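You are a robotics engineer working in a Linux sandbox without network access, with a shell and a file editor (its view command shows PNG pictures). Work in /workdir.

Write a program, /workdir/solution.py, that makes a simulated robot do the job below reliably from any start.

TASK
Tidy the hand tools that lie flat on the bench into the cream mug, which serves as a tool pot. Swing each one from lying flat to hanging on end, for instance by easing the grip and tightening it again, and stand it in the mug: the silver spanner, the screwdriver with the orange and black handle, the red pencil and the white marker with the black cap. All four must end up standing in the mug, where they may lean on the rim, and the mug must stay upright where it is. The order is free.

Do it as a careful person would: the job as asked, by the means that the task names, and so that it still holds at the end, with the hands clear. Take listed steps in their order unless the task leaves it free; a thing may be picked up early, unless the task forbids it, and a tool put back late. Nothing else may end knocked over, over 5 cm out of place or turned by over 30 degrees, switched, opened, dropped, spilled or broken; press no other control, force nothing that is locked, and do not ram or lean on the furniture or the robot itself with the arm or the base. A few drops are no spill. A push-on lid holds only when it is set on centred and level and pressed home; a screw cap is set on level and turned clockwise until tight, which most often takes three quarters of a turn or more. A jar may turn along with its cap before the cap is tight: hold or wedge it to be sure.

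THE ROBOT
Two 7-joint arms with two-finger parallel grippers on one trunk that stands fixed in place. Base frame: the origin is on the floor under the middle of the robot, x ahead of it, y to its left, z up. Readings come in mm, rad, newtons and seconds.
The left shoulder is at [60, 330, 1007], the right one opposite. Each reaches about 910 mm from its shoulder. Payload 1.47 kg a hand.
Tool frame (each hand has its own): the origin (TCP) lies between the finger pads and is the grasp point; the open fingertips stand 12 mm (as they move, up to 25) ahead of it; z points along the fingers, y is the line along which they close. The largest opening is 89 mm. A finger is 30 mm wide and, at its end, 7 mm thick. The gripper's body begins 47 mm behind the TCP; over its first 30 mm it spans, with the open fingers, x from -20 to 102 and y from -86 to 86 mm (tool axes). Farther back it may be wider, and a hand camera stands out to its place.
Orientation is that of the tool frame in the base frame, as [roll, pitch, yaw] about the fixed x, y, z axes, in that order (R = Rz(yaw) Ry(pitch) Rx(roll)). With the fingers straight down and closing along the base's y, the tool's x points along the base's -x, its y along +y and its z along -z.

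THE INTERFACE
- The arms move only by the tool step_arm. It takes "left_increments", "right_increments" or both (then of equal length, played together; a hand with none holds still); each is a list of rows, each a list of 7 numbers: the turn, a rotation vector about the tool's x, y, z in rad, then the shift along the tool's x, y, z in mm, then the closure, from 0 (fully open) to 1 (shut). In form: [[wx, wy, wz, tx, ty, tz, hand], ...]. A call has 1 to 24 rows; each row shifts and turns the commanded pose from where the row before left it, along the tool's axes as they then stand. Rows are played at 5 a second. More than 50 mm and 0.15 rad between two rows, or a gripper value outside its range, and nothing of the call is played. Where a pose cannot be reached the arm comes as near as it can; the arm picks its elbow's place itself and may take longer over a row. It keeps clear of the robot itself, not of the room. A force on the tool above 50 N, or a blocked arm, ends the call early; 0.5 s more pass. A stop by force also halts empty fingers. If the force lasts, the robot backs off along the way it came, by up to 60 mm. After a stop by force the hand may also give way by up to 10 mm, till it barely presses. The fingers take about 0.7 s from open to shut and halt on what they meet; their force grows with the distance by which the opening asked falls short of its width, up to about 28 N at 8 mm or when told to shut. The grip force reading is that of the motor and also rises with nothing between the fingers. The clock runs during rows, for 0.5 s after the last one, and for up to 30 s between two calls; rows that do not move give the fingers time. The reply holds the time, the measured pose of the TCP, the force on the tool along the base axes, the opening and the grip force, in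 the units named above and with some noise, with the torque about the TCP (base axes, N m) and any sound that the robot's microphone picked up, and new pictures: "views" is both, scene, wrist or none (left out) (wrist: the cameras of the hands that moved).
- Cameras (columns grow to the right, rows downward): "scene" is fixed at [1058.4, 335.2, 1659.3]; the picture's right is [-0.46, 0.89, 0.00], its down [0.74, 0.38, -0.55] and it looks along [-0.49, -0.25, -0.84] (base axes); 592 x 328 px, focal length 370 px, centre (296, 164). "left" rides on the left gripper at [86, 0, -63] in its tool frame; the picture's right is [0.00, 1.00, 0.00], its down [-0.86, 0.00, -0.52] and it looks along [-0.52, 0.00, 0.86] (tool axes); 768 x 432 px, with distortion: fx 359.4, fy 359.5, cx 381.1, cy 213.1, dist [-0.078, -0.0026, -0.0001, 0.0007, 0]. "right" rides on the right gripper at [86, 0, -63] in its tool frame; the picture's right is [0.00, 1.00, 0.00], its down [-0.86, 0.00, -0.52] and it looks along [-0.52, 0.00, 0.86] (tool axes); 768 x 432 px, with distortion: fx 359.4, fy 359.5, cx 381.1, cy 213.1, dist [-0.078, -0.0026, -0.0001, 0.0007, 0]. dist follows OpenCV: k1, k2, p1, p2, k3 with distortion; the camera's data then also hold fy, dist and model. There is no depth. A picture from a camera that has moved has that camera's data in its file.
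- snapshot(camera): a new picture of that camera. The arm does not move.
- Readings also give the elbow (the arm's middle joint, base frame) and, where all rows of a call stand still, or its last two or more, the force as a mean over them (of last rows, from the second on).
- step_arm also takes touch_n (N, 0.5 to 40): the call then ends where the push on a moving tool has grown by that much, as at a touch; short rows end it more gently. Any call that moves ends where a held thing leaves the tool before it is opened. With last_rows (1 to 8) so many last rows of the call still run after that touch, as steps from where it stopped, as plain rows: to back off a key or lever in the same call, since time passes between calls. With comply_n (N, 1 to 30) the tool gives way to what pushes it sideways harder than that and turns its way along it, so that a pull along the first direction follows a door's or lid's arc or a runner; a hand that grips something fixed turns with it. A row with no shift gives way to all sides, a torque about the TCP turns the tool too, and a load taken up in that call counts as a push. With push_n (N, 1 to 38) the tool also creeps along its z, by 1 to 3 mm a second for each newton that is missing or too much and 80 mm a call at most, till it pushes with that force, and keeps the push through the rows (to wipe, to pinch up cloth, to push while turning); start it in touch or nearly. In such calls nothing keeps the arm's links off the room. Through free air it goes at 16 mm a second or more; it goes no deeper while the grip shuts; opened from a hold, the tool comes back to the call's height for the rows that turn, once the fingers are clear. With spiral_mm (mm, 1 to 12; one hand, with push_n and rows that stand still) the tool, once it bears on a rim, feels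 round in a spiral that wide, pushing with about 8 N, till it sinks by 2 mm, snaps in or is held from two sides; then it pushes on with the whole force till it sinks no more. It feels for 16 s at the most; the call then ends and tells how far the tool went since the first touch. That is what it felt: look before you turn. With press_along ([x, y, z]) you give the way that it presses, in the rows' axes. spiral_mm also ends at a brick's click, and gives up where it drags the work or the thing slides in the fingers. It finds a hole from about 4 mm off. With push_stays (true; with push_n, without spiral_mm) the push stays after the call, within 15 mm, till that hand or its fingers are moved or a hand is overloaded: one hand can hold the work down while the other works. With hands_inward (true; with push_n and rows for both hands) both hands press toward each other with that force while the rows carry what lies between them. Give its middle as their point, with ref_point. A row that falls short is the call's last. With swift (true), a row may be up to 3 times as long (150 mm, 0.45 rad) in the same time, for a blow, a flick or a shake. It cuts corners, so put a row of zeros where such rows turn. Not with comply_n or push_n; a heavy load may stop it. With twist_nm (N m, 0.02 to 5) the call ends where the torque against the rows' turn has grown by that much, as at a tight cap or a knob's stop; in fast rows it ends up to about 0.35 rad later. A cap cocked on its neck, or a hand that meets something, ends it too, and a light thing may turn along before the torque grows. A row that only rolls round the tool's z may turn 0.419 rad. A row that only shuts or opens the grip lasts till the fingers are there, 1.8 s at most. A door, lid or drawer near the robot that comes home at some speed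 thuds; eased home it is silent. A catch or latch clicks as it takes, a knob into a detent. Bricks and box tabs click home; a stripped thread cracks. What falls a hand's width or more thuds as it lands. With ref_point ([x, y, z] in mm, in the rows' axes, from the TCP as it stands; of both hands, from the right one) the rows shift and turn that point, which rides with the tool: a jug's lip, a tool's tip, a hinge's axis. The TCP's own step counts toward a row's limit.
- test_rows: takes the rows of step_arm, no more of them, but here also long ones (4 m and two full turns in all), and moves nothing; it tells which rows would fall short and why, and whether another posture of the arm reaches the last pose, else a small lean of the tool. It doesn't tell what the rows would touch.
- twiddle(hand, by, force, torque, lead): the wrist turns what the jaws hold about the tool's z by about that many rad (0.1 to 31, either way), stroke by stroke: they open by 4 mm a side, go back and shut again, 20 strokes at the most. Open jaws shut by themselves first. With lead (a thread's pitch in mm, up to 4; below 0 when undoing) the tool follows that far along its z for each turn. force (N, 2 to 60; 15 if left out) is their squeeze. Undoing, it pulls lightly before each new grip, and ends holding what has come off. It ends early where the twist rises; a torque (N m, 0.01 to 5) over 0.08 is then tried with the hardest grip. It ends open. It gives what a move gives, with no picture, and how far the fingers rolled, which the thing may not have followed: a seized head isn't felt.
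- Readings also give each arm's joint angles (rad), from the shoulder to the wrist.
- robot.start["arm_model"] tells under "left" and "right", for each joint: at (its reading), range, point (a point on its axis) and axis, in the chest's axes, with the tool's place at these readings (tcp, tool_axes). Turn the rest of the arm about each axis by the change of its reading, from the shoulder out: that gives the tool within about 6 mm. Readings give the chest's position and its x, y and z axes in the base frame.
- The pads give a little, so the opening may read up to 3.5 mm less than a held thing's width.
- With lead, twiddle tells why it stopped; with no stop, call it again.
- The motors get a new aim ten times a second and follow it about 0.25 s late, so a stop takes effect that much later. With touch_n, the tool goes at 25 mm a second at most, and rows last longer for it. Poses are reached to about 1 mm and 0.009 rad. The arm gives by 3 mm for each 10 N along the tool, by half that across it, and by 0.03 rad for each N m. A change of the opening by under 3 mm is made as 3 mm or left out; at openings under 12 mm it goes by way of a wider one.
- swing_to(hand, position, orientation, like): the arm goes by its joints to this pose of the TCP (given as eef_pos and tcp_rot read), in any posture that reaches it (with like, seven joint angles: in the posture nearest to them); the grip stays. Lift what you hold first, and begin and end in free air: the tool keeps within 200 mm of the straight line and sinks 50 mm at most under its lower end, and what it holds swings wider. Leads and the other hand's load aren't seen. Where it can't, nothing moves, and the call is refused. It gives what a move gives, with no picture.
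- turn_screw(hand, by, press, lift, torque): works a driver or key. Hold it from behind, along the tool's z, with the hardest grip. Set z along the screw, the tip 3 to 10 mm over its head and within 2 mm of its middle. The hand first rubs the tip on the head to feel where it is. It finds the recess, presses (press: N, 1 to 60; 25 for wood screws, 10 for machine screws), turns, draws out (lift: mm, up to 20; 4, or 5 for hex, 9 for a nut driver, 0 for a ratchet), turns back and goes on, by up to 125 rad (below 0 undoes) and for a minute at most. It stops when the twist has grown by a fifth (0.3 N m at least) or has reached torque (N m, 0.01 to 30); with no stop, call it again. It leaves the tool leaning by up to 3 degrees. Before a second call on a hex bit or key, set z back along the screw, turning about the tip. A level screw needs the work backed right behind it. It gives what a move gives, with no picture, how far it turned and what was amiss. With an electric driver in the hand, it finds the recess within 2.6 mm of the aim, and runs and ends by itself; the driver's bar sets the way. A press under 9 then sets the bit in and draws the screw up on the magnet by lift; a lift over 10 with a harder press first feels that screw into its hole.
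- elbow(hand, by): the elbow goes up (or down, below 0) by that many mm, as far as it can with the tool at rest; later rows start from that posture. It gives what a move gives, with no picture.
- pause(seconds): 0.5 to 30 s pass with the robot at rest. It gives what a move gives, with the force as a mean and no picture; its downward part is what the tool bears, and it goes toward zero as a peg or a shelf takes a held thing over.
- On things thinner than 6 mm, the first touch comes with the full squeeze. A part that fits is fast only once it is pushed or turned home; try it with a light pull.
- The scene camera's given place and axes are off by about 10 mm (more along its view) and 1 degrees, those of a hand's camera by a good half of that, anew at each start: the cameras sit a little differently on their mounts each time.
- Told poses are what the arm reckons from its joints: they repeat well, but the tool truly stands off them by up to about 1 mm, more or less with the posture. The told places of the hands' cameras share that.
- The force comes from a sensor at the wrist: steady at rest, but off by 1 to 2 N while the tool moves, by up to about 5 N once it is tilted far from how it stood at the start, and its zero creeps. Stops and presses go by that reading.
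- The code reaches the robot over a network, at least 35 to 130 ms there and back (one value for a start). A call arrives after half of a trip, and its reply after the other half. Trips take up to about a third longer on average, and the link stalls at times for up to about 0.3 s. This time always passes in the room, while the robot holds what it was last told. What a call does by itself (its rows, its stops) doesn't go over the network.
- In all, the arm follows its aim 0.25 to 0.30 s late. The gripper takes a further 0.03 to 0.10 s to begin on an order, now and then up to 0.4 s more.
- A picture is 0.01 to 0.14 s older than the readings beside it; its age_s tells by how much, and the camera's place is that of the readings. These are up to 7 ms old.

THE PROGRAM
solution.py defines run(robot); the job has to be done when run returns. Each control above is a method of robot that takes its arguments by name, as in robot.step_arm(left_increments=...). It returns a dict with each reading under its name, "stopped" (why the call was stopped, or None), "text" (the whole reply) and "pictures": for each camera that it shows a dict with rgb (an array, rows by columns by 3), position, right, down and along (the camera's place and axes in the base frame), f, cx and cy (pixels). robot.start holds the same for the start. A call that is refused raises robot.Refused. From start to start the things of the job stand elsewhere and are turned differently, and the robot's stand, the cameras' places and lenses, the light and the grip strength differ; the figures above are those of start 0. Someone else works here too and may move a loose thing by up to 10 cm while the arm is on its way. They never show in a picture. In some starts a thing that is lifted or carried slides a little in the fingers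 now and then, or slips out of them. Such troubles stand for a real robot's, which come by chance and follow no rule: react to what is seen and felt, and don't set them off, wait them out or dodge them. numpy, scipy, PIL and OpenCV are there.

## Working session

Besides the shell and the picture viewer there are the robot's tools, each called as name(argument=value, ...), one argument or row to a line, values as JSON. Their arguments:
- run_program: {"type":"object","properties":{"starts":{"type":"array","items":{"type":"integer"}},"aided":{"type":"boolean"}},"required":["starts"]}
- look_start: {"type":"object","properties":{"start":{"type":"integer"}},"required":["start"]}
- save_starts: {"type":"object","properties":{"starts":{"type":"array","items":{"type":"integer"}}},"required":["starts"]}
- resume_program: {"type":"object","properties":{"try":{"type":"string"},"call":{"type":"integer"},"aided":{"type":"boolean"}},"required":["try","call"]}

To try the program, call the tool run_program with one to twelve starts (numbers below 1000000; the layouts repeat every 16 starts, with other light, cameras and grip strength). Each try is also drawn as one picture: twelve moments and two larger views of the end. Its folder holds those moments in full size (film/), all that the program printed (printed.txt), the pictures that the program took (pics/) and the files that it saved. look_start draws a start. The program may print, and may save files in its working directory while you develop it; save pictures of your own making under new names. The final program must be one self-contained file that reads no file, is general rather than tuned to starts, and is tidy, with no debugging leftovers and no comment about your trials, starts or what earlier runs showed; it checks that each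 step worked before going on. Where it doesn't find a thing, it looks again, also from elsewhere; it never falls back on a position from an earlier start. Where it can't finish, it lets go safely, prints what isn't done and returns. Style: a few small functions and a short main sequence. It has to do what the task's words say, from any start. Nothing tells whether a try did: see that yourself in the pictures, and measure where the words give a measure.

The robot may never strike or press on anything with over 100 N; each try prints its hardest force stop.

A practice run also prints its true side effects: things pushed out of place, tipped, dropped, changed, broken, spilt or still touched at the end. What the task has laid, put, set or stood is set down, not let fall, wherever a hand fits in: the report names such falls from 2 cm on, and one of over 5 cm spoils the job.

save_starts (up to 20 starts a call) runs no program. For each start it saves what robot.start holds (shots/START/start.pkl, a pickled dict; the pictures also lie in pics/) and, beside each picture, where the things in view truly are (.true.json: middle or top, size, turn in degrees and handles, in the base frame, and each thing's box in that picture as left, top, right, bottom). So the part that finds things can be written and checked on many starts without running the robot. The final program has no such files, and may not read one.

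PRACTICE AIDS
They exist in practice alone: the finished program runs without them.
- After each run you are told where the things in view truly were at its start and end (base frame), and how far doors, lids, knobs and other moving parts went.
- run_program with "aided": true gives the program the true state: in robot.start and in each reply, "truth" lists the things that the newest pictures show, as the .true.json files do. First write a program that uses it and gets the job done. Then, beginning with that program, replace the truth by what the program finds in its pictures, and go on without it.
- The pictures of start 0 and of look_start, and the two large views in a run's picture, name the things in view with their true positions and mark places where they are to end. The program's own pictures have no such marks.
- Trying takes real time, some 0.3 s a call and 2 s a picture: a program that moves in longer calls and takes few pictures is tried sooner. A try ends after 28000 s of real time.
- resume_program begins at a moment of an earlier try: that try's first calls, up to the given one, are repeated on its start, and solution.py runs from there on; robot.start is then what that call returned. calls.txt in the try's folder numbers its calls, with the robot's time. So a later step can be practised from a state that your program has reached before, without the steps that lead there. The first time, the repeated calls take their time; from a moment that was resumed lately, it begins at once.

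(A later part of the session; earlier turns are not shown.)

```bash
cd /workdir; sed -n 1,460p dev/core.py
```

```text
"""Stands the marker, the screwdriver, the pencil and the spanner in the mug.

Each tool is pinched near one end, swung from lying flat to hanging by pitching the wrist, and lowered into
a free part of the mug until its foot touches the bottom. The idle hand's camera watches the hanging tool
and the mug. Lengths are in mm and angles in rad, in the base frame.
"""
from dataclasses import dataclass, field, replace
from itertools import combinations, product

import cv2
import numpy as np
from scipy.optimize import least_squares
from scipy.spatial.transform import Rotation

UP = np.array([0., 0., 1.])
RANDOM = np.random.default_rng(0)

BENCH = 750.                 # nominal height of the bench top; every descent is guarded by touch
TRAVEL = BENCH + 260         # from here up a hand clears all that stands in the mug
MUG_HEIGHT, MUG_FLOOR, MUG_INSIDE, MUG_OUTSIDE = 95, 7, 35, 39
FINGERTIP = 25               # how far the nearly shut fingers stand ahead of the TCP
CAMERA, SIGHT = np.array([86., 0., -63.]), np.array([-.517, 0., .856])
VANTAGES = (0, 0), (-90, -70), (40, 90)      # how far each further survey is shifted, ahead and outward
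PARKED = [-.06, -.86, -.03, 2.52, .19, 1.02, -.45]      # joint angles, the same for both arms
WATCHING = [.75, -.15, .14, 2.5, -2.17, .79, 2.5]

# Boxes in (brightness, red over green, green over blue): logarithms, relative to the wood of the bench.
PAINTS = {name: np.float32(box) for name, box in {
    'steel': [(-1.0, -.40, -.70), (.9, -.13, -.17)],
    'chrome': [(-1.0, -.40, -.70), (.9, -.09, -.10)],
    'mirror': [(-1.3, -.40, -.70), (.9, .08, .15)],
    'white': [(-.45, -.40, -.70), (.9, -.14, -.22)],
    'cream': [(-.15, -.30, -.45), (.5, -.14, -.15)],
    'black': [(-3., -.35, -.55), (-.7, .03, .03)],
    'orange': [(-.9, .14, -.10), (.1, .42, .30)],
    'red': [(-1.6, .30, -.55), (.2, 1.4, .40)],
    'pink': [(-.8, .05, -.50), (.3, .40, -.15)]}.items()}


class Setback(Exception):
    """A step did not work out."""


# ---------------------------------------------------------------- geometry

def norm(v):
    return np.linalg.norm(v, axis=-1)


def unit(v):
    return v / norm(v)[..., None]


def wrap(angle):
    return (angle + np.pi) % (2 * np.pi) - np.pi


def heading(angle):
    return np.stack([np.cos(angle), np.sin(angle), np.zeros_like(angle)], -1)


def bearing(v):
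    return np.arctan2(v[..., 1], v[..., 0])


def at_height(points, z):
    return np.concatenate([points[..., :2], np.full_like(points[..., :1], z, float)], -1)


def fractions(steps):
    """The ends of even steps from 0 to 1, more than `steps` of them."""
    return np.linspace(0, 1, int(steps) + 2)[1:]


def turn_between(axes, to_axes):
    return Rotation.from_matrix(axes.T @ to_axes).as_rotvec()


def attitude(yaw, tilt):
    """Axes of a hand whose camera side faces `yaw`; the fingers point down at tilt 0 and level at pi / 2."""
    x = heading(yaw) * np.cos(tilt) + UP * np.sin(tilt)
    z = heading(yaw) * np.sin(tilt) - UP * np.cos(tilt)
    return np.column_stack([x, np.cross(z, x), z])


def climb(score, seeds, step, finest):
    """Random search from the best seeds. The steps, and the slack of the probes, shrink as it goes."""
    for shrink in np.geomspace(1, .08, 9):
        slack = finest + step[0] * shrink / 2
        values = np.concatenate([score(seeds[i:i + 2000], slack) for i in range(0, len(seeds), 2000)])
        best = seeds[np.argsort(-values)[:int(20 + 130 * shrink ** 2)]]
        seeds = np.repeat(best, 12, 0) + RANDOM.normal(size=(12 * len(best), len(step))) * step * shrink
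        seeds[::12] = best
    return best[0], values.max()


# ---------------------------------------------------------------- pictures

def likeness(colour, box):
    """1 inside a paint's box, fading to 0 around it."""
    inside = np.minimum(colour - box[..., 0, :], box[..., 1, :] - colour) / np.float32([.25, .08, .1])
    return np.clip(1 + inside.min(-1), 0, 1)


def contrast(a, b):
    return np.tanh(norm((a - b) * np.float32([1.5, 3, 3])))


def agreement(probes, unseen=.25):
    """Mean of the probes of several views, for each pose. Probes out of sight are nan and weigh `unseen`."""
    values = np.concatenate(probes, 1)
    return np.nansum(values, 1) / np.where(np.isnan(values), unseen, 1).sum(1)


class View:
    """A hand camera's picture. `fix` is the shift and turn by which the camera sits off its told place."""

    def __init__(self, picture, fix):
        self.picture = picture
        self.lens = np.array([[picture['f'], 0, picture['cx']], [0, picture['fy'], picture['cy']], [0, 0, 1]])
        self.bend = np.array(picture['dist'], float)
        self.mount(fix)
        rgb = cv2.GaussianBlur(picture['rgb'].astype('float32'), (0, 0), .6)
        warmth = rgb[..., 0] - rgb[..., 2]
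        wood = np.median(rgb[warmth >= np.percentile(warmth, 75)], 0)
        r, g, b = cv2.split(np.log((rgb / wood + .06) / 1.06).astype('float32'))
        self.colour = np.dstack([(r + g + b) / 3, r - g, g - b])
        self.colour[280:, :265] = self.colour[280:, 497:] = np.nan      # the hand's own fingers

    def mount(self, fix):
        told = np.column_stack([self.picture[axis] for axis in ('right', 'down', 'along')])
        self.eye = self.picture['position'] + told @ fix[:3]
        self.axes = told @ Rotation.from_rotvec(fix[3:]).as_matrix()

    def project(self, points):
        x, y, z = np.moveaxis((points - self.eye) @ self.axes, -1, 0)
        x, y = x / np.maximum(z, 1), y / np.maximum(z, 1)
        k1, k2, p1, p2, k3 = self.bend
        r2 = np.minimum(x * x + y * y, 3)
        gain = 1 + r2 * (k1 + r2 * (k2 + r2 * k3)) + 2 * (p1 * y + p2 * x)
        bent = np.stack([x * gain + p2 * r2, y * gain + p1 * r2], -1)
        return (bent * self.lens.diagonal()[:2] + self.lens[:2, 2]).astype('float32')

    def rays(self, pixels):
        flat = cv2.undistortPoints(np.array(pixels, float).reshape(-1, 1, 2), self.lens, self.bend)[:, 0]
        return unit(at_height(flat, 1) @ self.axes.T)

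    def at(self, points):
        """The colours seen at a table of points."""
        return cv2.remap(self.colour, self.project(points), None, cv2.INTER_LINEAR, borderValue=(np.nan,) * 3)

    def blank(self, balls):
        """Takes these balls (x, y, z, radius) out of the picture."""
        for pixel, ball in zip(self.project(balls[:, :3]), balls):
            size = (ball[3] + 5) * self.lens[0, 0] / norm(ball[:3] - self.eye)
            cv2.circle(self.colour, (int(pixel[0]), int(pixel[1])), int(size), (np.nan,) * 3, -1)

    def streaks(self, paints, z, count):
        """Random points on long patches of these paints and the patches' headings, taken to lie at height z."""
        paint = np.nan_to_num(np.max([likeness(self.colour, PAINTS[name]) for name in paints], 0))
        gy, gx = np.gradient(cv2.GaussianBlur(paint, (0, 0), 1.5))
        cos, sin = (cv2.GaussianBlur(m, (0, 0), 7).ravel() for m in (gx * gx - gy * gy, 2 * gx * gy))
        weight = (paint.ravel() * np.hypot(cos, sin)).astype(float) + 1e-12
        picks = RANDOM.choice(paint.size, count, p=weight / weight.sum())
        pixels = np.column_stack([picks % paint.shape[1], picks // paint.shape[1]])
        along = heading(np.arctan2(sin[picks], cos[picks]) / 2 + np.pi / 2)[:, :2]
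        rays = self.rays(np.vstack([pixels, pixels + 3 * along]))
        points = self.eye + rays * (z - self.eye[2]) / np.minimum(rays[:, 2:], -.05)
        return points[:count], bearing(points[count:] - points[:count])


def common_points(first, second, patch=12, reach=48):
    """Pixels in two views that show the same spots, matched on maps of the bench top."""
    grid = at_height(np.dstack(np.meshgrid(np.arange(250, 1100), np.arange(-600, 700))), BENCH)
    maps = [view.at(grid)[..., 0] for view in (first, second)]
    shared = cv2.erode(np.isfinite(maps[0] + maps[1]).astype('uint8'), np.ones((2 * patch + 3,) * 2, 'uint8'))
    shared[:reach] = shared[-reach - 1:] = shared[:, :reach] = shared[:, -reach - 1:] = 0
    one, two = (cv2.GaussianBlur(np.nan_to_num(m), (0, 0), 1) for m in maps)
    corners = cv2.goodFeaturesToTrack(one, 120, .01, 10, mask=shared, blockSize=9)
    pairs = []
    for u, v in [] if corners is None else corners[:, 0].astype(int):
        match = cv2.matchTemplate(two[v - reach:v + reach + 1, u - reach:u + reach + 1],
                                  one[v - patch:v + patch + 1, u - patch:u + patch + 1], cv2.TM_CCOEFF_NORMED)
        _, best, _, (i, j) = cv2.minMaxLoc(match)
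        if best > .85 and 0 < min(i, j) and max(i, j) < len(match) - 1:
            around = match[j, i - 1:i + 2], match[j - 1:j + 2, i]
            fine = [(a - c) / (2 * (a - 2 * b + c) - 1e-9) for a, b, c in around]
            shift = at_height(np.array([i, j]) + fine + patch - reach, 0)
            pairs.append([first.project(grid[v, u]), second.project(grid[v, u] + shift)])
    return np.array(pairs)


def calibrate(views):
    """The fix of one camera under which its rays to the same spots meet, close above the bench."""
    matches = [(a, b, common_points(a, b)) for a, b in combinations(views, 2)]
    spread = np.array([6, 6, 15, .012, .012, .012])

    def misfit(x):
        for view in views:
            view.mount(x[:6] * spread)
        errors = [x * .7]
        for a, b, pixels in (match for match in matches if len(match[2])):
            ray, other, base = a.rays(pixels[:, 0]), b.rays(pixels[:, 1]), b.eye - a.eye
            across = np.cross(ray, other)
            height = a.eye[2] + ray[:, 2] * (np.cross(base, other) * across).sum(1) / norm(across) ** 2
            errors += [unit(across) @ base / .5, (height - BENCH - 7 - 14 * x[6]) * norm(across) / 12]
        return np.concatenate(errors)

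    x = np.zeros(7)
    for tolerance in (6, 1):
        x = least_squares(misfit, x, loss='cauchy', f_scale=tolerance).x
    misfit(x)
    return x[:6] * spread


# ---------------------------------------------------------------- the things

class Outline:
    """A rod of stretches (end, radius, paint), turned into pairs of probes across its sides and paint borders."""

    def __init__(self, thickness, *parts, borders=()):
        self.thickness, self.parts, self.length = thickness, parts, parts[-1][0]
        self.paints = sorted({part[2] for part in parts} - {None})
        probes = [(place, way, thickness / 2, False, paint) for place, way, paint in borders]
        chain = [(0, 0, 'air'), *parts, (0, 0, 'air')]
        for (start, _, before), (end, radius, paint), (_, _, after) in zip(chain, chain[1:], chain[2:]):
            if paint:
                count = max(1, round((end - start) / 12))
                probes += [(start + (end - start) * (i + .5) / count, 0, radius, False, paint) for i in range(count)]
                probes += [(place, way, min(radius, thickness / 2), other == 'air', paint)
                           for place, way, other in ((start, -1, before), (end, 1, after)) if other != paint]
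        self.place, self.way, self.radius, self.is_end = np.repeat([p[:4] for p in probes], 2, 0).T[..., None]
        self.box = np.repeat([PAINTS[p[4]] for p in probes], 2, 0)
        self.side = np.resize([-1, 1], self.place.shape)

    def radius_at(self, place):
        ends, radii, _ = zip(*self.parts)
        return np.array(radii)[np.searchsorted(ends[:-1], place)]

    def probes(self, eye, start, axis, slack):
        """For each pose (start, axis): the points just inside and just outside the edges, as the eye sees them."""
        axis = axis[:, None]
        side = unit(np.cross(axis, eye - start[:, None]))
        middle = start[:, None] + axis * self.place
        slant = (unit(eye - middle) * axis).sum(-1, keepdims=True)
        bulge = np.where(self.is_end * self.way * slant > 0, -.6, .8) * self.radius * abs(self.way)
        middle = middle + np.cross(side, axis) * bulge
        along = axis * self.way * slack / np.sqrt(1.02 - slant ** 2)
        inner, outer = (np.where(self.way, .3 * self.radius, np.maximum(self.radius + d, 0)) for d in (-slack, slack))
        return middle - along + side * self.side * inner, middle + along + side * self.side * outer

    def painted(self, view, start, axis, slack):
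        """How well each pair of probes finds its paint inside and something else outside."""
        inner, outer = map(view.at, self.probes(view.eye, start, axis, slack))
        inside = likeness(inner, self.box)
        edge = inside * (contrast(inner, outer) + np.maximum(inside - likeness(outer, self.box), 0)) / 2
        return np.minimum(edge[:, ::2], edge[:, 1::2])

    def appeared(self, before, view, start, axis, slack):
        """How well each pair of probes finds a change since `before` inside and none outside."""
        inner, outer = (contrast(before.at(p), view.at(p)) for p in self.probes(view.eye, start, axis, slack))
        edge = np.maximum(inner - outer, 0)
        return np.minimum(edge[:, ::2], edge[:, 1::2])


@dataclass(frozen=True)
class Grip:
    reach: float             # from the tool's foot to the fingers
    flipped: bool = False    # the outline's far end is the foot
    pivot: float = 0.        # turn of the tool against the hand's x, about the closing line
    depth: float = 0.        # from the TCP to the tool's axis
    cost: float = 0.
    makeshift: bool = False  # good only for moving the tool clear of things

    def pose(self, place, axes):
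        """Foot and axis of the tool, for this pose of the hand."""
        (x, _, z), cos, sin = axes.T, np.cos(self.pivot), np.sin(self.pivot)
        up = cos * x + sin * z
        return place + self.depth * (cos * z - sin * x) - self.reach * up, up

    def agrees(self, other, within):
        """Whether both grips put the foot at about the same place, and the tool at about the same slant."""
        (foot, up), (other_foot, other_up) = (grip.pose(0, np.eye(3)) for grip in (self, other))
        across, along = norm(np.cross(other_foot - foot, up)), abs((other_foot - foot) @ up)
        return max(across, .7 * along, 35 * norm(other_up - up)) < within


@dataclass(frozen=True, eq=False)
class Tool:
    name: str
    outline: Outline
    grips: tuple
    slot: tuple              # where its foot had best stand, from the mug's middle
    lean: tuple              # how far it is then leant over at the height of the rim
    sure: float = .25        # the match from which it counts as seen in the mug
    upright: Outline = None  # its looks on end, where bare steel mirrors the bench

    def ends(self, foot, up, flipped):
        """Start and axis of the outline, from foot and axis of the tool; also the other way round."""
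        return (foot + up * self.outline.length, -up) if flipped else (foot, up)

    def held(self, grip, place, axes):
        """Start and axis of the outline in a hand that has this pose."""
        return self.ends(*grip.pose(place, axes), grip.flipped)

    def makeshift_grips(self):
        return tuple(Grip((.5 + off) * self.outline.length, flipped, pivot,
                          cost=110 + 50 * abs(pivot) + 200 * off ** 2, makeshift=True)
                     for off, flipped, pivot in product((0, -.2, .2, -.38, .38), (False, True), (0, -.45, .45)))

    def width_at(self, grip):
        place = self.outline.length - grip.reach if grip.flipped else grip.reach
        return 2 * self.outline.radius_at([place - 10, place + 10]).max()

    def balls(self, start, axis):
        places = np.linspace(3, self.outline.length - 3, 24)
        return np.column_stack([start + axis * places[:, None], self.outline.radius_at(places)])


TOOLS = (
    Tool('marker', Outline(18, (42, 9.3, 'black'), (50, 8.5, 'white'), (58.5, 8.5, 'black'), (136.5, 8.5, 'white')),
         (Grip(123), Grip(123, True, cost=12)), slot=(21, 8), lean=(0, 0)),
    Tool('screwdriver', Outline(31, (16, 13, None), (60, 15.7, 'black'), (81, 13.8, 'black'), (107, 12.3, 'orange'),
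                                (192, 3, 'chrome'), (205.5, 2.8, None)),
         (Grip(129, pivot=-.2), Grip(145, pivot=-.2, cost=20)), slot=(-2, -13), lean=(-1, -4), sure=.22,
         upright=Outline(31, (18, 14, 'orange'), (60, 16.5, 'black'), (81, 14, 'black'), (107, 12, 'orange'),
                         (192, 3, 'mirror'), (205.5, 2.8, 'black'))),
    Tool('pencil', Outline(8, (15, 2, None), (153, 3.7, 'red'), (166, 3.7, 'steel'), (175, 3.5, 'pink')),
         (Grip(147), Grip(147, True), Grip(125, cost=15), Grip(125, True, cost=15)), slot=(-22, 6), lean=(-7, -11)),
    Tool('spanner', Outline(8, (4, 12, None), (7, 13, 'steel'), (10, 14, 'steel'), (14, 14.5, 'steel'),
                            (18, 14, 'steel'), (22, 12.5, 'steel'), (45, 7.5, 'steel'), (160, 6, 'steel'),
                            (165, 9.8, 'steel'), (170, 10.2, 'steel'), (176, 7, 'steel'),
                            borders=[(16, -1, 'steel'), (158.5, 1, 'steel'), (172.5, -1, 'steel')]),
         (Grip(126), Grip(112, True, cost=30)), slot=(-4, 20), lean=(-2, 8), sure=.29,
         upright=Outline(8, (8, 5, 'mirror'), (20, 6, 'mirror'), (154, 3.7, 'mirror'), (162, 7, 'steel'),
                         (169, 7.5, 'steel'), (176, 7, 'steel'))))
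MUG_HANDLE = Outline(12, (28, 6.5, 'cream'))


def find_lying(tool, views):
    """Start and axis of a tool that lies on the bench, and how well it matches."""
    outline, z = tool.outline, BENCH + tool.outline.thickness / 2

    def pose(x):
        return at_height(x, z) - heading(x[..., 2]) * outline.length / 2, heading(x[..., 2])

    def score(x, slack):
        return agreement([outline.painted(view, *pose(x), slack) for view in views], 1 / len(views))

    points, angles = map(np.concatenate, zip(*(v.streaks(outline.paints, z, 6000 // len(views)) for v in views)))
    angles += np.pi * RANDOM.integers(2, size=len(angles))
    middles = points + heading(angles) * RANDOM.uniform(-.4, .4, (len(angles), 1)) * outline.length
    rough, _ = climb(score, np.column_stack([middles[:, :2], angles]), np.array([7, 7, .07]), 1.6)
    either_way = [rough + heading(rough[2]) * shift + UP * turn for shift in range(-120, 121, 2) for turn in (0, np.pi)]
    best, match = climb(score, np.array(either_way), np.array([2.5, 2.5, .02]), 1.6)
    return pose(best), match


def find_mug(views):
    """The middle of the mug's base, by its rim, and how well that matches."""
    z, ring = BENCH + MUG_HEIGHT, heading(np.arange(28) * 2 * np.pi / 28)
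    radius = (MUG_INSIDE + MUG_OUTSIDE) / 2

    def score(x, slack):
        probes = []
        for view in views:
            inner, rim, outer = (view.at(at_height(x, z)[:, None] + ring * (radius + d)) for d in (-slack, 0, slack))
            probes.append(likeness(rim, PAINTS['cream']) * (contrast(rim, inner) + contrast(rim, outer)) / 2)
        return agreement(probes)

    points, angles = map(np.concatenate, zip(*(v.streaks(['cream'], z, 4000 // len(views)) for v in views)))
    middles = points + heading(angles + np.pi / 2) * RANDOM.choice([-radius, radius], (len(angles), 1))
    best, match = climb(score, middles[:, :2], np.array([6, 6]), 3)
    return at_height(best, BENCH), match


def find_handle(views, mug):
    """The direction in which the mug's handle points."""
    ways = heading(np.arange(90) * 2 * np.pi / 90)
    starts = mug + ways * (MUG_OUTSIDE + 4) + UP * 78
    return ways[np.argmax(agreement([MUG_HANDLE.painted(view, starts, ways, 4) for view in views]))]


def find_held(tool, grip, arm, before, view):
    """The grip as it now is, for the tool may have slid or turned in the fingers, and how well it matches."""
    outline = tool.upright or tool.outline

    def score(x, slack):
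        reach, pivot, depth = x.T[..., None]
        pose = tool.held(Grip(reach, grip.flipped, pivot, depth), arm.place, arm.axes)
        looks = agreement([outline.appeared(before, view, *pose, slack), outline.painted(view, *pose, slack)])
        return looks - .0015 * np.maximum(grip.reach - x[:, 0], 0)      # things seldom slide upward

    seeds = RANDOM.uniform([60, -1.7, 0], [outline.length + 15, .7, 30], (16000, 3))
    (reach, pivot, depth), match = climb(score, seeds, np.array([5, .04, 2]), 3)
    return Grip(reach, grip.flipped, pivot, depth), match


def find_standing(tool, flipped, views, mug):
    """Start and axis of a tool that stands in the mug, and how well it matches."""
    outline, rim = tool.upright or tool.outline, BENCH + MUG_HEIGHT

    def pose(x):
        foot = mug + at_height(x[..., :2], MUG_FLOOR)
        return tool.ends(foot, unit(mug + at_height(x[..., 2:], MUG_HEIGHT) - foot), flipped)

    def score(x, slack):
        start, axis = pose(x)
        points, probes = start[:, None] + axis[:, None] * outline.place[::2], []
        for view in views:
            crossing = points + (view.eye - points) * (rim - points[..., 2:]) / (view.eye[2] - points[..., 2:])
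            beyond, sunk = norm((crossing - mug)[..., :2]) - MUG_INSIDE, rim - points[..., 2]
            hidden = (beyond > -3) & ((beyond < 6) | (sunk > 0)) | (sunk > 35)
            probes.append(np.where(hidden, np.nan, outline.painted(view, start, axis, slack)))
        return agreement(probes) * (norm(x.reshape(-1, 2, 2)).max(1) < MUG_INSIDE + 5 - outline.thickness / 2)

    seeds = RANDOM.uniform(-MUG_INSIDE, MUG_INSIDE, (12000, 2, 2))
    best, match = climb(score, seeds[norm(seeds).max(1) < MUG_INSIDE].reshape(-1, 4), np.array([5, 5, 3, 3]), 3.5)
    return pose(best), match


@dataclass
class World:
    """What is known of the bench."""
    mug: np.ndarray = field(default_factory=lambda: np.zeros(3))
    handle: np.ndarray = None
    lying: dict = field(default_factory=dict)       # tool: (start, axis)
    standing: dict = field(default_factory=dict)    # tool: (start, axis), as last known in the mug
    flipped: dict = field(default_factory=dict)     # tool: which way up it was last brought to the mug
    done: set = field(default_factory=set)          # tools that have been seen standing in the mug
    failed: list = field(default_factory=list)      # (tool, hand, grip) of the grasps that came to nothing

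    def room(self, balls, tools):
        """The least distance of each set of balls from these tools."""
        room = np.full(balls.shape[:-2], 99.)
        for ball in (ball for tool, pose in tools.items() for ball in tool.balls(*pose)):
            room = np.minimum(room, (norm(balls[..., :3] - ball[:3]) - balls[..., 3]).min(-1) - ball[3])
        return room

    def room_by_mug(self, balls):
        """The least distance of each set of balls from the mug, its handle and what stands in it."""
        offset = balls[..., :3] - self.mug
        body = np.maximum(norm(offset[..., :2]) - MUG_OUTSIDE, offset[..., 2] - MUG_HEIGHT)
        handle = np.maximum(norm((offset - self.handle * 60)[..., :2]) - 17, offset[..., 2] - MUG_HEIGHT + 8)
        return np.minimum((np.minimum(body, handle) - balls[..., 3]).min(-1), self.room(balls, self.standing))


# ---------------------------------------------------------------- the arms

def hand_balls(place, axes, opening):
    """Balls that fill a hand: fingers, knuckles, body, wrist and camera."""
    gap = opening / 2
    half = np.array([(10, gap + 4, 19, 5), (0, gap + 4, 19, 5), (-10, gap + 4, 19, 5), (7, gap + 7, 3, 9),
                     (-7, gap + 7, 3, 9), (0, gap + 15, -20, 16), (0, 45, -45, 21), (0, 25, -78, 34), (0, 18, -130, 42),
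                     (0, 0, -200, 55), (92, 8, -80, 24), (55, 0, -90, 22), (-40, 10, -100, 22)])
    balls = np.vstack([half, half * (1, -1, 1, 1)])
    return np.column_stack([place + balls[:, :3] @ axes.T, balls[:, 3]])


def shifted(balls, shifts):
```

```bash
cd /workdir; sed -n 460,930p dev/core.py
```

```text
def shifted(balls, shifts):
    return balls + np.pad(shifts, [(0, 0)] * (shifts.ndim - 1) + [(0, 1)])[..., None, :]


def viewpoint(target, yaw, tilt, distance):
    """The stance in which the hand's camera looks at the target from this distance."""
    return target - attitude(yaw, tilt) @ (SIGHT * distance + CAMERA), yaw, tilt


class Arm:
    def __init__(self, robot, name):
        self.robot, self.name, self.side = robot, name, 1 if name == 'left' else -1
        self.shoulder = np.add(robot.start['chest position'], robot.start['arm_model'][name]['point'][0])
        self.closure, self.held_width, self.fix = 0., None, None
        self.read(robot.start)

    def read(self, reply):
        self.place = np.array(reply[f'{self.name}_eef_pos'])
        self.axes = Rotation.from_euler('xyz', reply[f'{self.name}_tcp_rot']).as_matrix()
        self.width, self.roll = reply[f'{self.name}_width'], reply[f'{self.name}_joint angles'][6] * self.side
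        if self.held_width and abs(self.width - self.held_width) > 4:
            raise Setback('it has slipped')
        return reply['stopped']

    def play(self, rows, **guard):
        """Plays the rows and tells why they were stopped, if they were."""
        return self.read(self.robot.step_arm(**{f'{self.name}_increments': np.array(rows).tolist()}, **guard))

    def is_at(self, place, axes):
        return norm(self.place - place) < 6 and norm(turn_between(self.axes, axes)) < .06

    def follow(self, poses, step=35., **guard):
        """Moves through the poses and tells why it stopped early, if it did."""
        path = [(self.place, self.axes)]
        for to_place, to_axes in poses:
            place, axes = path[-1]
            turn = turn_between(axes, to_axes)
            path += [(place + (to_place - place) * s, axes @ Rotation.from_rotvec(turn * s).as_matrix())
                     for s in fractions(max(norm(to_place - place) / step, norm(turn) / .13))]
        rows = [[*turn_between(axes, to_axes), *(to_place - place) @ axes, self.closure]
                for (place, axes), (to_place, to_axes) in zip(path, path[1:])]
        for i in range(0, len(rows), 24):
            stopped = self.play(rows[i:i + 24], **guard) if self.is_at(*path[i]) else 'it fell short'
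            if stopped:
                return stopped

    def shift(self, by, **options):
        return self.follow([(self.place + by, self.axes)], **options)

    def stance(self):
        """Place, yaw and tilt of the hand."""
        yaw = bearing(np.cross(UP, self.axes[:, 1]))
        return self.place, yaw, np.arctan2(self.axes[:, 2] @ heading(yaw), -self.axes[2, 2])

    def route(self, stances):
        """Poses through these stances, turning the way round that the wrist's roll allows."""
        place, yaw, tilt = self.stance()
        roll, poses = self.roll + wrap(yaw - bearing(place - self.shoulder) - self.roll), []
        yaw = roll + bearing(place - self.shoulder)
        for to_place, to_yaw, to_tilt in stances:
            outward = bearing(to_place - self.shoulder)
            to_yaw = outward + wrap(to_yaw - outward)
            for s in fractions(max(norm(to_place - place) / 34, np.hypot(to_yaw - yaw, to_tilt - tilt) / .125)):
                point, *angles = place + (to_place - place) * s, yaw + (to_yaw - yaw) * s, tilt + (to_tilt - tilt) * s
                poses.append((point if s == 1 else self.above((point, *angles), point[2])[0], attitude(*angles)))
            place, yaw, tilt = to_place, to_yaw, to_tilt
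        return poses

    def go(self, *stances):
        """Goes through the stances and tells whether it got there."""
        poses = self.route(stances)
        self.follow(poses)
        return self.is_at(*poses[-1])

    def swing_to(self, stance, posture):
        """Goes by the joints, so as to arrive in about this posture; where that is refused, in a straight line."""
        turn = Rotation.from_matrix(attitude(*stance[1:])).as_euler('xyz').tolist()
        try:
            self.read(self.robot.swing_to(hand=self.name, position=stance[0].tolist(), orientation=turn, like=posture))
        except self.robot.Refused:
            self.go(stance)

    def overreach(self, place, yaw, tilt):
        """How far a stance lies beyond the arm's reach."""
        wrist = place - attitude(yaw, tilt)[:, 2] * 247 - self.shoulder
        return norm(wrist[:2]) - 76 - np.sqrt(max(628 ** 2 - wrist[2] ** 2, 0))

    def above(self, stance, z):
        """The stance at height z that is nearest above this one and in reach."""
        place, yaw, tilt = at_height(stance[0], z), *stance[1:]
        return place - heading(bearing(place - self.shoulder)) * max(0, self.overreach(place, yaw, tilt)), yaw, tilt

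    def set_opening(self, width):
        self.closure, self.held_width = float(np.clip(1 - width / 89, 0, 1)), None
        self.play([[0.] * 6 + [self.closure]])

    def park(self):
        """Backs off, rises and waits in front of its shoulder with open fingers."""
        _, yaw, tilt = self.stance()
        if self.place[2] < TRAVEL + 10:
            back = self.place - self.axes[:, 2] * 50, yaw, tilt
            self.go(back, self.above(back, TRAVEL + 60))
        self.swing_to((at_height(self.shoulder + (340, 0, 0), TRAVEL + 90), -.3 * self.side, .5), PARKED)
        self.set_opening(89)

    def look(self):
        picture = self.robot.snapshot(camera=self.name)['pictures'][self.name]
        return View(picture, np.zeros(6) if self.fix is None else self.fix)

    def look_at(self, *aim):
        self.go(viewpoint(*aim))
        return self.look()

    def toward(self, mug):
        """The yaw at which the level hand comes at the mug with its elbow high: from its own side."""
        return bearing(mug - self.shoulder) - .8 * self.side


# ---------------------------------------------------------------- looking around

def survey(arm, offset):
    """Views of the arm's half of the bench from four sides. The first survey also calibrates the camera."""
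    middle = np.array([600 + offset[0], 50 + (210 + offset[1]) * arm.side, BENCH])
    views = [arm.look_at(middle + (ahead, -inward * arm.side, 0), yaw * arm.side, tilt, distance)
             for ahead, inward, yaw, tilt, distance in
             ((20, 0, 1.4, .26, 370), (40, 0, 0, .7, 420), (-40, 0, -1.4, .54, 355), (-20, 80, -.35, .35, 355))]
    arm.park()
    if arm.fix is None:
        arm.fix = calibrate(views)
    return views


def note_lying(world, tool, *surveys):
    """Notes where the tool lies, if one of these surveys shows it."""
    pose, match = max((find_lying(tool, views) for views in surveys), key=lambda found: found[1])
    if match > .29:
        world.lying[tool] = pose
        world.standing.pop(tool, None)


def note_mug(world, views, least):
    """Finds the mug anew. Tells by how much it has moved, or None if it is not seen."""
    mug, match = find_mug(views)
    if match > least:
        moved, world.mug = mug - world.mug, mug
        world.standing = {tool: (start + moved, axis) for tool, (start, axis) in world.standing.items()}
        return norm(moved)


def watch(watcher, arm, mug):
    """A side view of the mug and of the place where the other arm's tool hangs before it."""
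    target = mug + (-15, 60 * arm.side, 160)
    watcher.swing_to(viewpoint(target, bearing(mug - watcher.shoulder) + .25 * watcher.side, 1.4, 320), WATCHING)
    return watcher.look()


def inspect(arm, watcher, world, swerve=0., leeway=0.):
    """Looks at the mug from three sides and notes which tools stand in it, and how."""
    views = [watch(watcher, arm, world.mug)]
    watcher.park()
    views += [arm.look_at(world.mug + UP * 125, arm.toward(world.mug) + swerve, tilt, 280) for tilt in (1.2, .6)]
    arm.park()
    if note_mug(world, views, .25) is None:
        raise Setback('the mug is not where it was')
    world.handle = find_handle(views, world.mug)
    for tool in (tool for tool in TOOLS if tool in world.flipped and tool not in world.lying):
        pose, match = find_standing(tool, world.flipped[tool], views, world.mug)
        if match > tool.sure - leeway:
            world.standing[tool] = pose
            world.done.add(tool)
            for view in views:
                view.blank(tool.balls(*pose))
        elif match < .13:
            world.done.discard(tool)


def search_bench(arms, world):
    """Surveys the bench, from ever other places, until the mug is found, and notes the tools on it."""
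    for offset in VANTAGES:
        left, right = (survey(arm, offset) for arm in arms)
        if note_mug(world, left + right, .18) is not None:
            world.handle = find_handle(left + right, world.mug)
            for tool in TOOLS:
                note_lying(world, tool, left, right)
            return True
    return False


def search_tool(arms, world, tool):
    """Looks for a tool from ever other places: on the bench and, if it has been there, in the mug."""
    for i, offset in enumerate(VANTAGES):
        for arm in arms:
            if tool in world.lying or tool in world.done:
                return
            note_lying(world, tool, survey(arm, offset))
        if tool in world.flipped and tool not in world.lying:
            inspect(arms[i % 2], arms[1 - i % 2], world, swerve=(.35, .35, -.35)[i], leeway=.04 * i)


# ---------------------------------------------------------------- planning

def hanging(grip, foot, yaw):
    """The stance in which the tool hangs straight down with its foot at this point."""
    return foot + UP * grip.reach - heading(yaw) * grip.depth, yaw, np.pi / 2 + grip.pivot


def beside(arm, world, distance, height, ahead=-30):
    """A point on the arm's own side of the mug."""
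    return world.mug + (ahead, distance * arm.side, height)


def plan_grasp(arms, world, tool):
    """The arm, grip and stance with the most room and reach."""
    others = {other: pose for other, pose in world.lying.items() if other is not tool}
    plans = []
    for arm, grip in product(arms, tool.grips + tool.makeshift_grips()):
        foot, up = tool.ends(*world.lying[tool], grip.flipped)
        yaw, axes = bearing(up), attitude(bearing(up), grip.pivot)
        depth = FINGERTIP - tool.outline.thickness / 2
        place = at_height(foot + up * grip.reach - axes[:, 2] * depth, BENCH + FINGERTIP)
        hand = shifted(hand_balls(place, axes, tool.width_at(grip) + 14), np.arange(0, 200, 25)[:, None] * UP)
        room = world.room_by_mug(hand).min()
        cost = (grip.cost + 25 * world.failed.count((tool, arm.name, grip))
                + .6 * max(0, 15 - room) ** 2 + 4 * max(0, 2 - world.room(hand[0], others))
                + 6 * max(0, arm.overreach(place + UP * 60, yaw, grip.pivot) + 5)
                + 80 * ((place - world.mug)[1] * arm.side < 0)
                + 3 * abs(wrap(yaw - bearing(place - arm.shoulder)) + .8 * arm.side))
        if room > 0:
            plans.append((cost, arm, grip, (place, yaw, grip.pivot)))
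    if not plans:
        raise Setback('there is no room for a hand')
    return min(plans, key=lambda plan: plan[0])[1:]


def plan_carry(arm, world, tool, grip):
    """Stances that bring the level tool over free bench beside the mug: low, unless it might droop onto something."""
    place, yaw, tilt = arm.stance()
    last_yaw, plans = arm.toward(world.mug) - .4 * arm.side, []
    for ahead, distance, aside, height in product((-30, 10, -60), (320, 280, 360), (0, 100), (70, 140, 260)):
        spot = beside(arm, world, distance, 0, ahead) + heading(last_yaw) * (grip.reach - tool.outline.length / 2)
        way = (place, yaw), (place + (0, aside * arm.side, 0), yaw), (spot, yaw), (spot, last_yaw)
        stances = [arm.above((*over, tilt), BENCH + height) for over in way]
        stances.append(arm.above(stances[-1], BENCH + 70))
        poses = arm.route(stances)[1:]
        hands = np.array([hand_balls(*pose, arm.width) for pose in poses])
        drooping = np.array([tool.balls(*tool.held(grip, *pose)) for pose in poses])
        drooping[..., 2] = np.maximum(drooping[..., 2] - 70, BENCH + 5)
        cost = (.3 * height + .05 * aside + .1 * np.hypot(ahead + 30, distance - 320)
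                + .2 * max(0, 20 - world.room_by_mug(np.hstack([hands, drooping])).min()) ** 2
                + np.maximum(0, 15 - world.room(drooping, world.lying)).sum())
        plans.append((cost, stances))
    return min(plans, key=lambda plan: plan[0])[1]


def plan_slot(arm, world, tool, grip, blocked):
    """Where to stand the foot, and the hand's yaw: the way down with the most room for tool and hand."""
    feet = at_height(np.array(list(product(range(-30, 31, 2), repeat=2))), 0)
    feet = feet[norm(feet) < MUG_INSIDE - tool.outline.thickness / 2]
    floor, plans = world.mug + UP * MUG_FLOOR, []
    for swerve in (0, -.3, .3):
        yaw = arm.toward(world.mug) + swerve
        place, _, tilt = hanging(grip, floor, yaw)
        axes = attitude(yaw, tilt)
        rod = tool.balls(*tool.ends(floor, UP, grip.flipped))
        flat = np.maximum(rod[:, 3:] - tool.outline.thickness / 2 - 1, 0)
        rod = np.vstack([rod + np.hstack([flat * way * axes[:, 1], -flat]) for way in (-1, 1)])
        hand = hand_balls(place, axes, arm.width + 8)
        down = np.arange(0, 106, 15)[:, None] * UP
        path = np.vstack([down, down[-1] - np.arange(15, 76, 20)[:, None] * heading(yaw)])
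        wall = (MUG_INSIDE - norm((shifted(rod, feet)[..., :3] - floor)[..., :2]) - rod[:, 3]).min(1)
        by_rod = np.min([world.room(shifted(rod, feet + step), world.standing) for step in path], 0)
        by_hand = np.min([world.room_by_mug(shifted(hand, feet + step)) for step in path[::2]], 0)
        cost = ((1, .6, .4) @ np.maximum(0, 6 - np.array([wall, by_rod, by_hand])) ** 2
                + 1.5 * norm(feet[:, :2] - tool.slot) + 15 * abs(swerve)
                + sum(12 * np.maximum(0, 9 - norm(feet - foot)) for foot in blocked))
        plans.append((cost.min(), feet[cost.argmin()], yaw))
    return min(plans, key=lambda plan: plan[0])[1:]


# ---------------------------------------------------------------- the steps

def reach_for(arms, world, tool):
    """Brings a hand over the tool, following it if it has been moved. Gives the last plan."""
    arm, grip, (place, yaw, tilt) = plan_grasp(arms, world, tool)
    for _ in range(4):
        arm.set_opening(tool.width_at(grip) + 14)
        if not (arm.go(arm.above(arm.stance(), max(TRAVEL, arm.place[2])), arm.above((place, yaw, tilt), TRAVEL))
                and arm.go(arm.above((place, yaw, tilt), BENCH + 105))):
            world.failed.append((tool, arm.name, grip))
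            raise Setback('the hand does not get over it')
        pose, match = find_lying(tool, [arm.look()])
        if match < .35:
            pose, match = find_lying(tool, [arm.look_at(at_height(place, BENCH) - heading(yaw) * 40, yaw, tilt, 370)])
        if match < .35:
            raise Setback('it is not where it was seen')
        world.lying[tool] = pose
        plan = plan_grasp(arms, world, tool)
        if plan[0] is not arm:
            arm.park()
        elif arm.place[2] < BENCH + 120 and norm(plan[2][0] - place) < 20 and abs(wrap(plan[2][1] - yaw)) < .15:
            return plan
        arm, grip, (place, yaw, tilt) = plan
    raise Setback('it does not stay in one place')


def skim(arm, world, tool, grip):
    """Moves the tool in from the front edge, just off the bench, so that a slip does not send it to the floor."""
    place, yaw, tilt = arm.stance()
    rod = tool.balls(*tool.held(grip, place, arm.axes))
    distance = world.mug[0] - max(rod[:, 0].mean() + 30, rod[:, 0].max() - 30)
    way = np.arange(0, distance, 10)[:, None] * (1, 0, 0) + UP * 8
    moved = shifted(np.vstack([rod, hand_balls(place, arm.axes, arm.width)]), way)
    free = way[np.cumprod(np.minimum(world.room_by_mug(moved), world.room(moved, world.lying)) > 20) > 0]
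    if len(free) > 2:
        arm.go(*(arm.above((point, yaw, tilt), point[2]) for point in place + free[[0, -1]]))


def pick(arms, world, tool):
    """Pinches the tool with the fingertips down on the bench. Gives the arm and its grip."""
    arm, grip, (place, yaw, tilt) = reach_for(arms, world, tool)
    width = tool.width_at(grip)
    world.failed.append((tool, arm.name, grip))
    if not arm.go((place + UP * 45, yaw, tilt)):
        raise Setback('the hand does not get down to it')
    if not arm.follow([(place + UP * 10, attitude(yaw, tilt))], 5, touch_n=3):
        arm.follow([(place - UP * 6, attitude(yaw, tilt))], 2, touch_n=3)
    if arm.place[2] > place[2] + 3 + 15 * abs(tilt):
        raise Setback('a finger came down on something')
    arm.set_opening(0)
    grip = replace(grip, depth=FINGERTIP - tool.outline.thickness / 2)
    del world.lying[tool]
    if abs(arm.width - width) < 3.5:
        skim(arm, world, tool, grip)
    if abs(arm.width - width) >= 3.5:
        arm.set_opening(max(width, arm.width) + 14)
        raise Setback('the fingers do not hold it')
    world.failed.clear()
    arm.held_width = arm.width
    return arm, grip


def swing(arm, world, grip):
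    """Swings the tool from level to hanging on end, with its foot close above the bench. Gives the stances."""
    place, yaw, tilt = arm.stance()
    end = hanging(grip, at_height(place, BENCH + 60), arm.toward(world.mug))
    halfway = at_height(place, BENCH + 60 + .7 * (grip.reach + grip.depth)), yaw + .2 * arm.side, tilt + np.pi / 4
    arm.read(arm.robot.elbow(hand=arm.name, by=200))
    if not arm.go(halfway, end):
        raise Setback('the wrist does not swing it on end')
    return [halfway, end]


def straighten(arm, watcher, world, tool, grip, before):
    """Corrects the hand until the tool is seen to hang straight down. Gives the grip as it truly is."""
    for distance in (165, 135, 180, 150):
        arm.go(hanging(grip, beside(arm, world, distance, MUG_HEIGHT + 20), arm.toward(world.mug)))
        seen, match = find_held(tool, grip, arm, before, watcher.look())
        if match > .22:
            if grip.agrees(seen, 10):
                return grip
            if seen.reach < MUG_HEIGHT:
                raise Setback('it is held too low to reach the bottom of the mug')
            grip = seen
    raise Setback('it is not seen to hang straight')


def lower(arm, tool, grip, foot, yaw):
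    """Lowers the hanging tool by touch, leaning it over at the last. Tells whether it got to the bottom."""
    place, _, tilt = hanging(grip, foot, yaw)
    lean = Rotation.from_rotvec(np.cross(UP, (*tool.lean, 0)) / (MUG_HEIGHT - MUG_FLOOR)).as_matrix()
    leant, leant_axes = foot + lean @ (place - foot), lean @ attitude(yaw, tilt)
    if not arm.follow([(place + UP * 35, attitude(yaw, tilt)), (leant + UP * 12, leant_axes)], 5, touch_n=3):
        arm.follow([(leant - UP * 30, leant_axes)], 2, touch_n=2)
    return (grip.pose(arm.place, arm.axes)[0] - foot)[2] < 14


def let_go(arm, world, tool, grip, yaw):
    """Eases the fingers off the standing tool and draws them away sideways."""
    world.standing[tool] = tool.held(grip, arm.place, arm.axes)
    arm.set_opening(arm.width + 12)
    arm.shift(-heading(yaw) * 40 + UP * 4, step=8)
    arm.shift(-heading(yaw) * 70 + UP * 120)
    arm.set_opening(89)


def stand(arm, watcher, world, tool, grip):
    """Stands the hanging tool in the mug, measuring both anew while the foot hangs over a free place."""
    before = watch(watcher, arm, world.mug)
    if note_mug(world, [before], .25) is None:
        raise Setback('the mug is not in sight')
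    grip, blocked = straighten(arm, watcher, world, tool, grip, before), []
    world.flipped[tool] = grip.flipped
    for _ in range(7):
        slot, yaw = plan_slot(arm, world, tool, grip, blocked)
        over = world.mug + slot + UP * (MUG_HEIGHT + 17)
        far = norm((grip.pose(arm.place, arm.axes)[0] - over)[:2]) > 70
        if not arm.go(*[hanging(grip, over - heading(yaw) * 80, yaw)] * int(far), hanging(grip, over, yaw)):
            raise Setback('the hand does not get over the mug')
        view = watcher.look()
        seen, match = find_held(tool, grip, arm, before, view)
        if match > .22 and not grip.agrees(seen, 5):
            grip, blocked = seen, []
        elif (note_mug(world, [view], .25) or 0) < 5:
            if lower(arm, tool, grip, over - UP * (MUG_HEIGHT + 17 - MUG_FLOOR), yaw):
                return let_go(arm, world, tool, grip, yaw)
            arm.go(hanging(grip, over, yaw))
            blocked.append(slot)
    raise Setback('it does not go down in the mug')


def lay_down(arm, world, stances):
    """Goes through these stances and sets the tool down. It opens only there, even if the fingers seem empty."""
    arm.held_width, (place, yaw, tilt) = None, stances[-1]
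    z = TRAVEL + 30 if norm((arm.place - world.mug)[:2]) < 110 else arm.place[2]
    for stance in (arm.above(arm.stance(), z), arm.above(stances[0], z), *stances):
        any(arm.go(stance) for _ in range(3))
    if arm.width > 2:
        arm.follow([(at_height(place, BENCH + FINGERTIP - 4), attitude(yaw, tilt))], 4, touch_n=8)
    arm.set_opening(55)


def transfer(arms, world, tool):
    """One attempt at taking a tool from the bench to the mug."""
    arm, grip = pick(arms, world, tool)
    watcher, way_to_spot = arms[1 - arms.index(arm)], plan_carry(arm, world, tool, grip)
    try:
        if not arm.go(*way_to_spot):
            raise Setback('the hand does not get to a free spot')
        way_to_spot = way_to_spot[-1:]
        if grip.makeshift:
            raise Setback('it is first moved to where the hand has room')
        way_to_spot = swing(arm, world, grip)[::-1] + way_to_spot
        stand(arm, watcher, world, tool, grip)
    finally:
        if arm.held_width:
            lay_down(arm, world, way_to_spot)
    inspect(arm, watcher, world)


def tidy(arms, world, tool):
    """Tries until the tool stands in the mug, or is not to be found."""
    for _ in range(6):
        try:
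            search_tool(arms, world, tool)
            if tool not in world.lying:
                return
            transfer(arms, world, tool)
        except (Setback, arms[0].robot.Refused) as trouble:
            print(f'{tool.name}: {trouble}')
            world.lying.pop(tool, None)
            for arm in sorted(arms, key=lambda arm: arm.place[2]):
                arm.park()


def run(robot):
    arms, world = [Arm(robot, 'left'), Arm(robot, 'right')], World()
    for arm in arms:
        _, yaw, tilt = arm.stance()
        arm.go((at_height(arm.shoulder + (320, 0, 0), TRAVEL + 110), yaw + 1.2 * arm.side, tilt))
    if search_bench(arms, world):
        for tool in TOOLS * 2:
            tidy(arms, world, tool)
    undone = [tool.name for tool in TOOLS if tool not in world.done]
    print(f'Not seen standing in the mug: {", ".join(undone)}.' if undone else 'All four tools stand in the mug.')
```

```bash
cd /workdir; ls runs/018_start55 runs/018_start55/film | head -40; grep -v '      ' runs/018_start55/log.txt | cut -c1-200 | grep -E 'standing|PRINT|lower'; cat dev/wrap.py; cat dev/ed.py
```

```text
runs/018_start55:
calls.txt
film
film.png
log.txt
pics
printed.txt
rec.pkl
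solution.py

runs/018_start55/film:
00_0s.png
01_18s.png
02_39s.png
03_64s.png
04_87s.png
05_109s.png
06_123s.png
07_151s.png
08_179s.png
09_216s.png
10_257s.png
11_302s.png
 46   98.6 lower True foot [ 0.9  1.2 -4.6] (12.6s)
 60  115.9 find_standing marker [12, 13, 14] 0.43 mid [709. -80. 813.] ax [  -4.   -1. -100.] err [-1.8 -1.1  0.2] (0.4s)
 79  153.1 lower True foot [ 1.2  0.7 -0.4] (9.5s)
 93  170.4 find_standing marker [19, 20, 21] 0.28 mid [706. -73. 813.] ax [-11.  11. -99.] err [-4.5  6.1 -0.5] (0.5s)
 93  170.4 find_standing screwdriver [19, 20, 21] 0.35 mid [ 689. -102.  860.] ax [ -1.  -0. 100.] err [1.8 3.8 1.7] (0.7s)
115  218.2 lower True foot [-0.  -0.5  3.5] (9.0s)
129  236.1 find_standing marker [27, 28, 29] 0.29 mid [710. -73. 813.] ax [   2.    5. -100.] err [-1.4  6.2  0.2] (0.5s)
129  236.1 find_standing screwdriver [27, 28, 29] 0.30 mid [685. -99. 860.] ax [  1.  -5. 100.] err [-1.6  7.4  1.6] (0.9s)
129  236.1 find_standing pencil [27, 28, 29] 0.58 mid [ 665. -109.  840.] ax [ -6.  31. -95.] err [-5.2 -2.5  3. ] (0.6s)
151  283.5 lower True foot [1.1 0.3 5.9] (9.6s)
165  302.1 find_standing marker [35, 36, 37] 0.33 mid [709. -71. 813.] ax [ -6.  13. -99.] err [-2.1  8.  -0.3] (0.8s)
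165  302.1 find_standing screwdriver [35, 36, 37] 0.31 mid [ 703. -104.  858.] ax [ 18. -11.  98.] err [ 0.   7.6 -0.4] (1.1s)
165  302.1 find_standing pencil [35, 36, 37] 0.56 mid [ 684. -111.  836.] ax [ -7.  42. -90.] err [ 2.8 -0.   3. ] (1.0s)
165  302.1 find_standing spanner [35, 36, 37] 0.32 mid [676. -66. 845.] ax [  5.  -3. 100.] err [-1.8 37.6 13.9] (1.2s)
165  302.1 PRINT All four tools stand in the mug.


# ================================================================ dev logging
import pickle as _pk, time as _time, builtins as _bi, traceback as _tb
_LOG, _PICS, _CALLS, _T, _ST = [], [], [], {}, dict(n=0, clock=0)
def _log(*a): _LOG.append('%3d %6.1f ' % (_ST['n'], _ST['clock']) + ' '.join(map(str, a)))
def print(*a): _log('PRINT', *a); _bi.print(*a)
np.set_printoptions(suppress=True, linewidth=200, precision=1)
_TN = {'spanner': 'spanner', 'pencil': 'pencil', 'screwdriver': 'cross screwdriver', 'marker': 'whiteboard marker'}
class _Robot:
    def __init__(s, r): s.r = r; s.start = r.start; s.Refused = r.Refused
    def __getattr__(s, k):
        f = getattr(s.r, k)
        def g(**kw):
            try: r = f(**kw)
            except s.Refused as e: _log('REFUSED', k, kw.get('hand'), str(e)[:200]); raise
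            _ST['n'] += 1; _ST['clock'] = r.get('clock', _ST['clock'])
            for t in r.get('truth', []): _T[t['name']] = t
            if k == 'snapshot':
                p = dict(r['pictures'][kw['camera']]); p['rgb'] = cv2.imencode('.png', p['rgb'])[1]
                r['pictures'][kw['camera']]['id'] = p['id'] = len(_PICS); _PICS.append(dict(pic=p, hand=kw['camera'], truth=r.get('truth'), n=_ST['n']))
            else:
                h = kw.get('hand') or ('left' if 'left_increments' in kw else 'right')
                _log('     ', k[:5], h[0], np.round(r[h + '_eef_pos']).astype(int), 'w', r[h + '_width'], 'q', np.round(r[h + '_joint angles'], 1), 'elb', int(r[h + '_elbow'][2]), 'F', np.round(r[h + '_wrist_force']), ('STOP ' + str(r['stopped'])[:60]) if r['stopped'] else '', r.get('sound') or '')
            return r
        return g
def _err(tool, pose):
    t = _T.get(_TN[tool.name])
    mid = pose[0] + pose[1] * (tool.outline.length / 2 + (12 if tool.name == 'marker' else 0))
    return 'mid %s ax %s err %s' % (mid.round(), np.round(pose[1] * 100), (mid - t['centre']) if t else '')
def _hook(name, show):
    f = globals()[name]
    def g(*a, **k):
        t = _time.time(); r = f(*a, **k)
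        try: _log(name, show(r, *a), '(%.1fs)' % (_time.time() - t))
        except Exception as e: _log(name, 'logerr', repr(e))
        return r
    globals()[name] = g
_ids = lambda vs: [v.picture['id'] for v in vs]
def _rec(kind, **k): _CALLS.append(dict(kind=kind, n=_ST['n'], truth=dict(_T), **k)); return ''
def _tmug():
    if 'mug' in _T: return np.array(_T['mug']['centre']) - 17.5 * heading(np.radians(_T['mug']['yaw']))
_hook('calibrate', lambda r, vs: '%s %s' % (r[:3], np.degrees(r[3:])) + _rec('fix', fix=r, ids=_ids(vs)))
_hook('find_lying', lambda r, t, vs: '%s %s %.2f %s' % (t.name, _ids(vs), r[1], _err(t, r[0])) + _rec('lying', tool=t.name, ids=_ids(vs), r=r))
_hook('find_mug', lambda r, vs: '%s %.2f %s err %s' % (_ids(vs), r[1], r[0], (r[0] - _tmug())[:2] if 'mug' in _T else '') + _rec('mug', ids=_ids(vs), r=r))
_hook('find_handle', lambda r, vs, m: '%d true %s' % (np.degrees(bearing(r)), _T.get('mug', {}).get('yaw')))
def _held(r, t, g, arm, b, v):
    s = r[0]; pose = t.held(s, arm.place, arm.axes)
    return '%s %s %.2f reach %.0f pivot %.0f depth %.0f %s' % (t.name, _ids([b, v]), r[1], s.reach, np.degrees(s.pivot), s.depth, _err(t, pose)) + _rec('held', tool=t.name, ids=_ids([b, v]), r=(pose, r[1]), grip=(g.reach, g.flipped, g.pivot, g.depth), place=arm.place, axes=arm.axes)
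_hook('find_held', _held)
_hook('find_standing', lambda r, t, f, vs, m: '%s %s %.2f %s' % (t.name, _ids(vs), r[1], _err(t, r[0])) + _rec('standing', tool=t.name, ids=_ids(vs), r=r, flipped=f, mug=m))
_hook('plan_grasp', lambda r, *a: '%s %s %s yaw %d' % (r[0].name, (r[1].reach, r[1].flipped, r[1].pivot, r[1].makeshift), r[2][0], np.degrees(r[2][1])))
_hook('plan_carry', lambda r, *a: '%s' % [s[0].round() for s in r])
_hook('plan_slot', lambda r, arm, w, *a: '%s swerve %.1f' % (r[0], r[1] - arm.toward(w.mug)))
_hook('lower', lambda r, arm, t, g, foot, yaw: '%s foot %s' % (r, g.pose(arm.place, arm.axes)[0] - foot))
_go = Arm.go
def _go2(s, *st):
    ok = _go(s, *st)
    if not ok: _log('SHORT', s.name, st[-1][0].round(), np.degrees(st[-1][1:]).round(), 'by', (s.place - st[-1][0]).round(), np.degrees(Rotation.from_matrix(s.axes.T @ attitude(*st[-1][1:])).magnitude()).round())
    return ok
Arm.go = _go2
_run = run
def run(robot):
    try: _run(_Robot(robot))
    except Exception: _log(_tb.format_exc()); raise
    finally:
        open('log.txt', 'w').write('\n'.join(_LOG) + '\n'); _pk.dump(dict(pics=_PICS, calls=_CALLS), open('rec.pkl', 'wb'))
class Ed:
    def __init__(s,f='dev/core.py'): s.f=f; s.s=open(f).read()
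    def rep(s,a,b): assert s.s.count(a)==1,(s.s.count(a),a); s.s=s.s.replace(a,b)
    def between(s,a,b,new):
        assert s.s.count(a)==1,(s.s.count(a),a); i=s.s.index(a); j=s.s.index(b,i) if b else len(s.s); s.s=s.s[:i]+new+s.s[j:]
    def save(s): open(s.f,'w').write(s.s)
```

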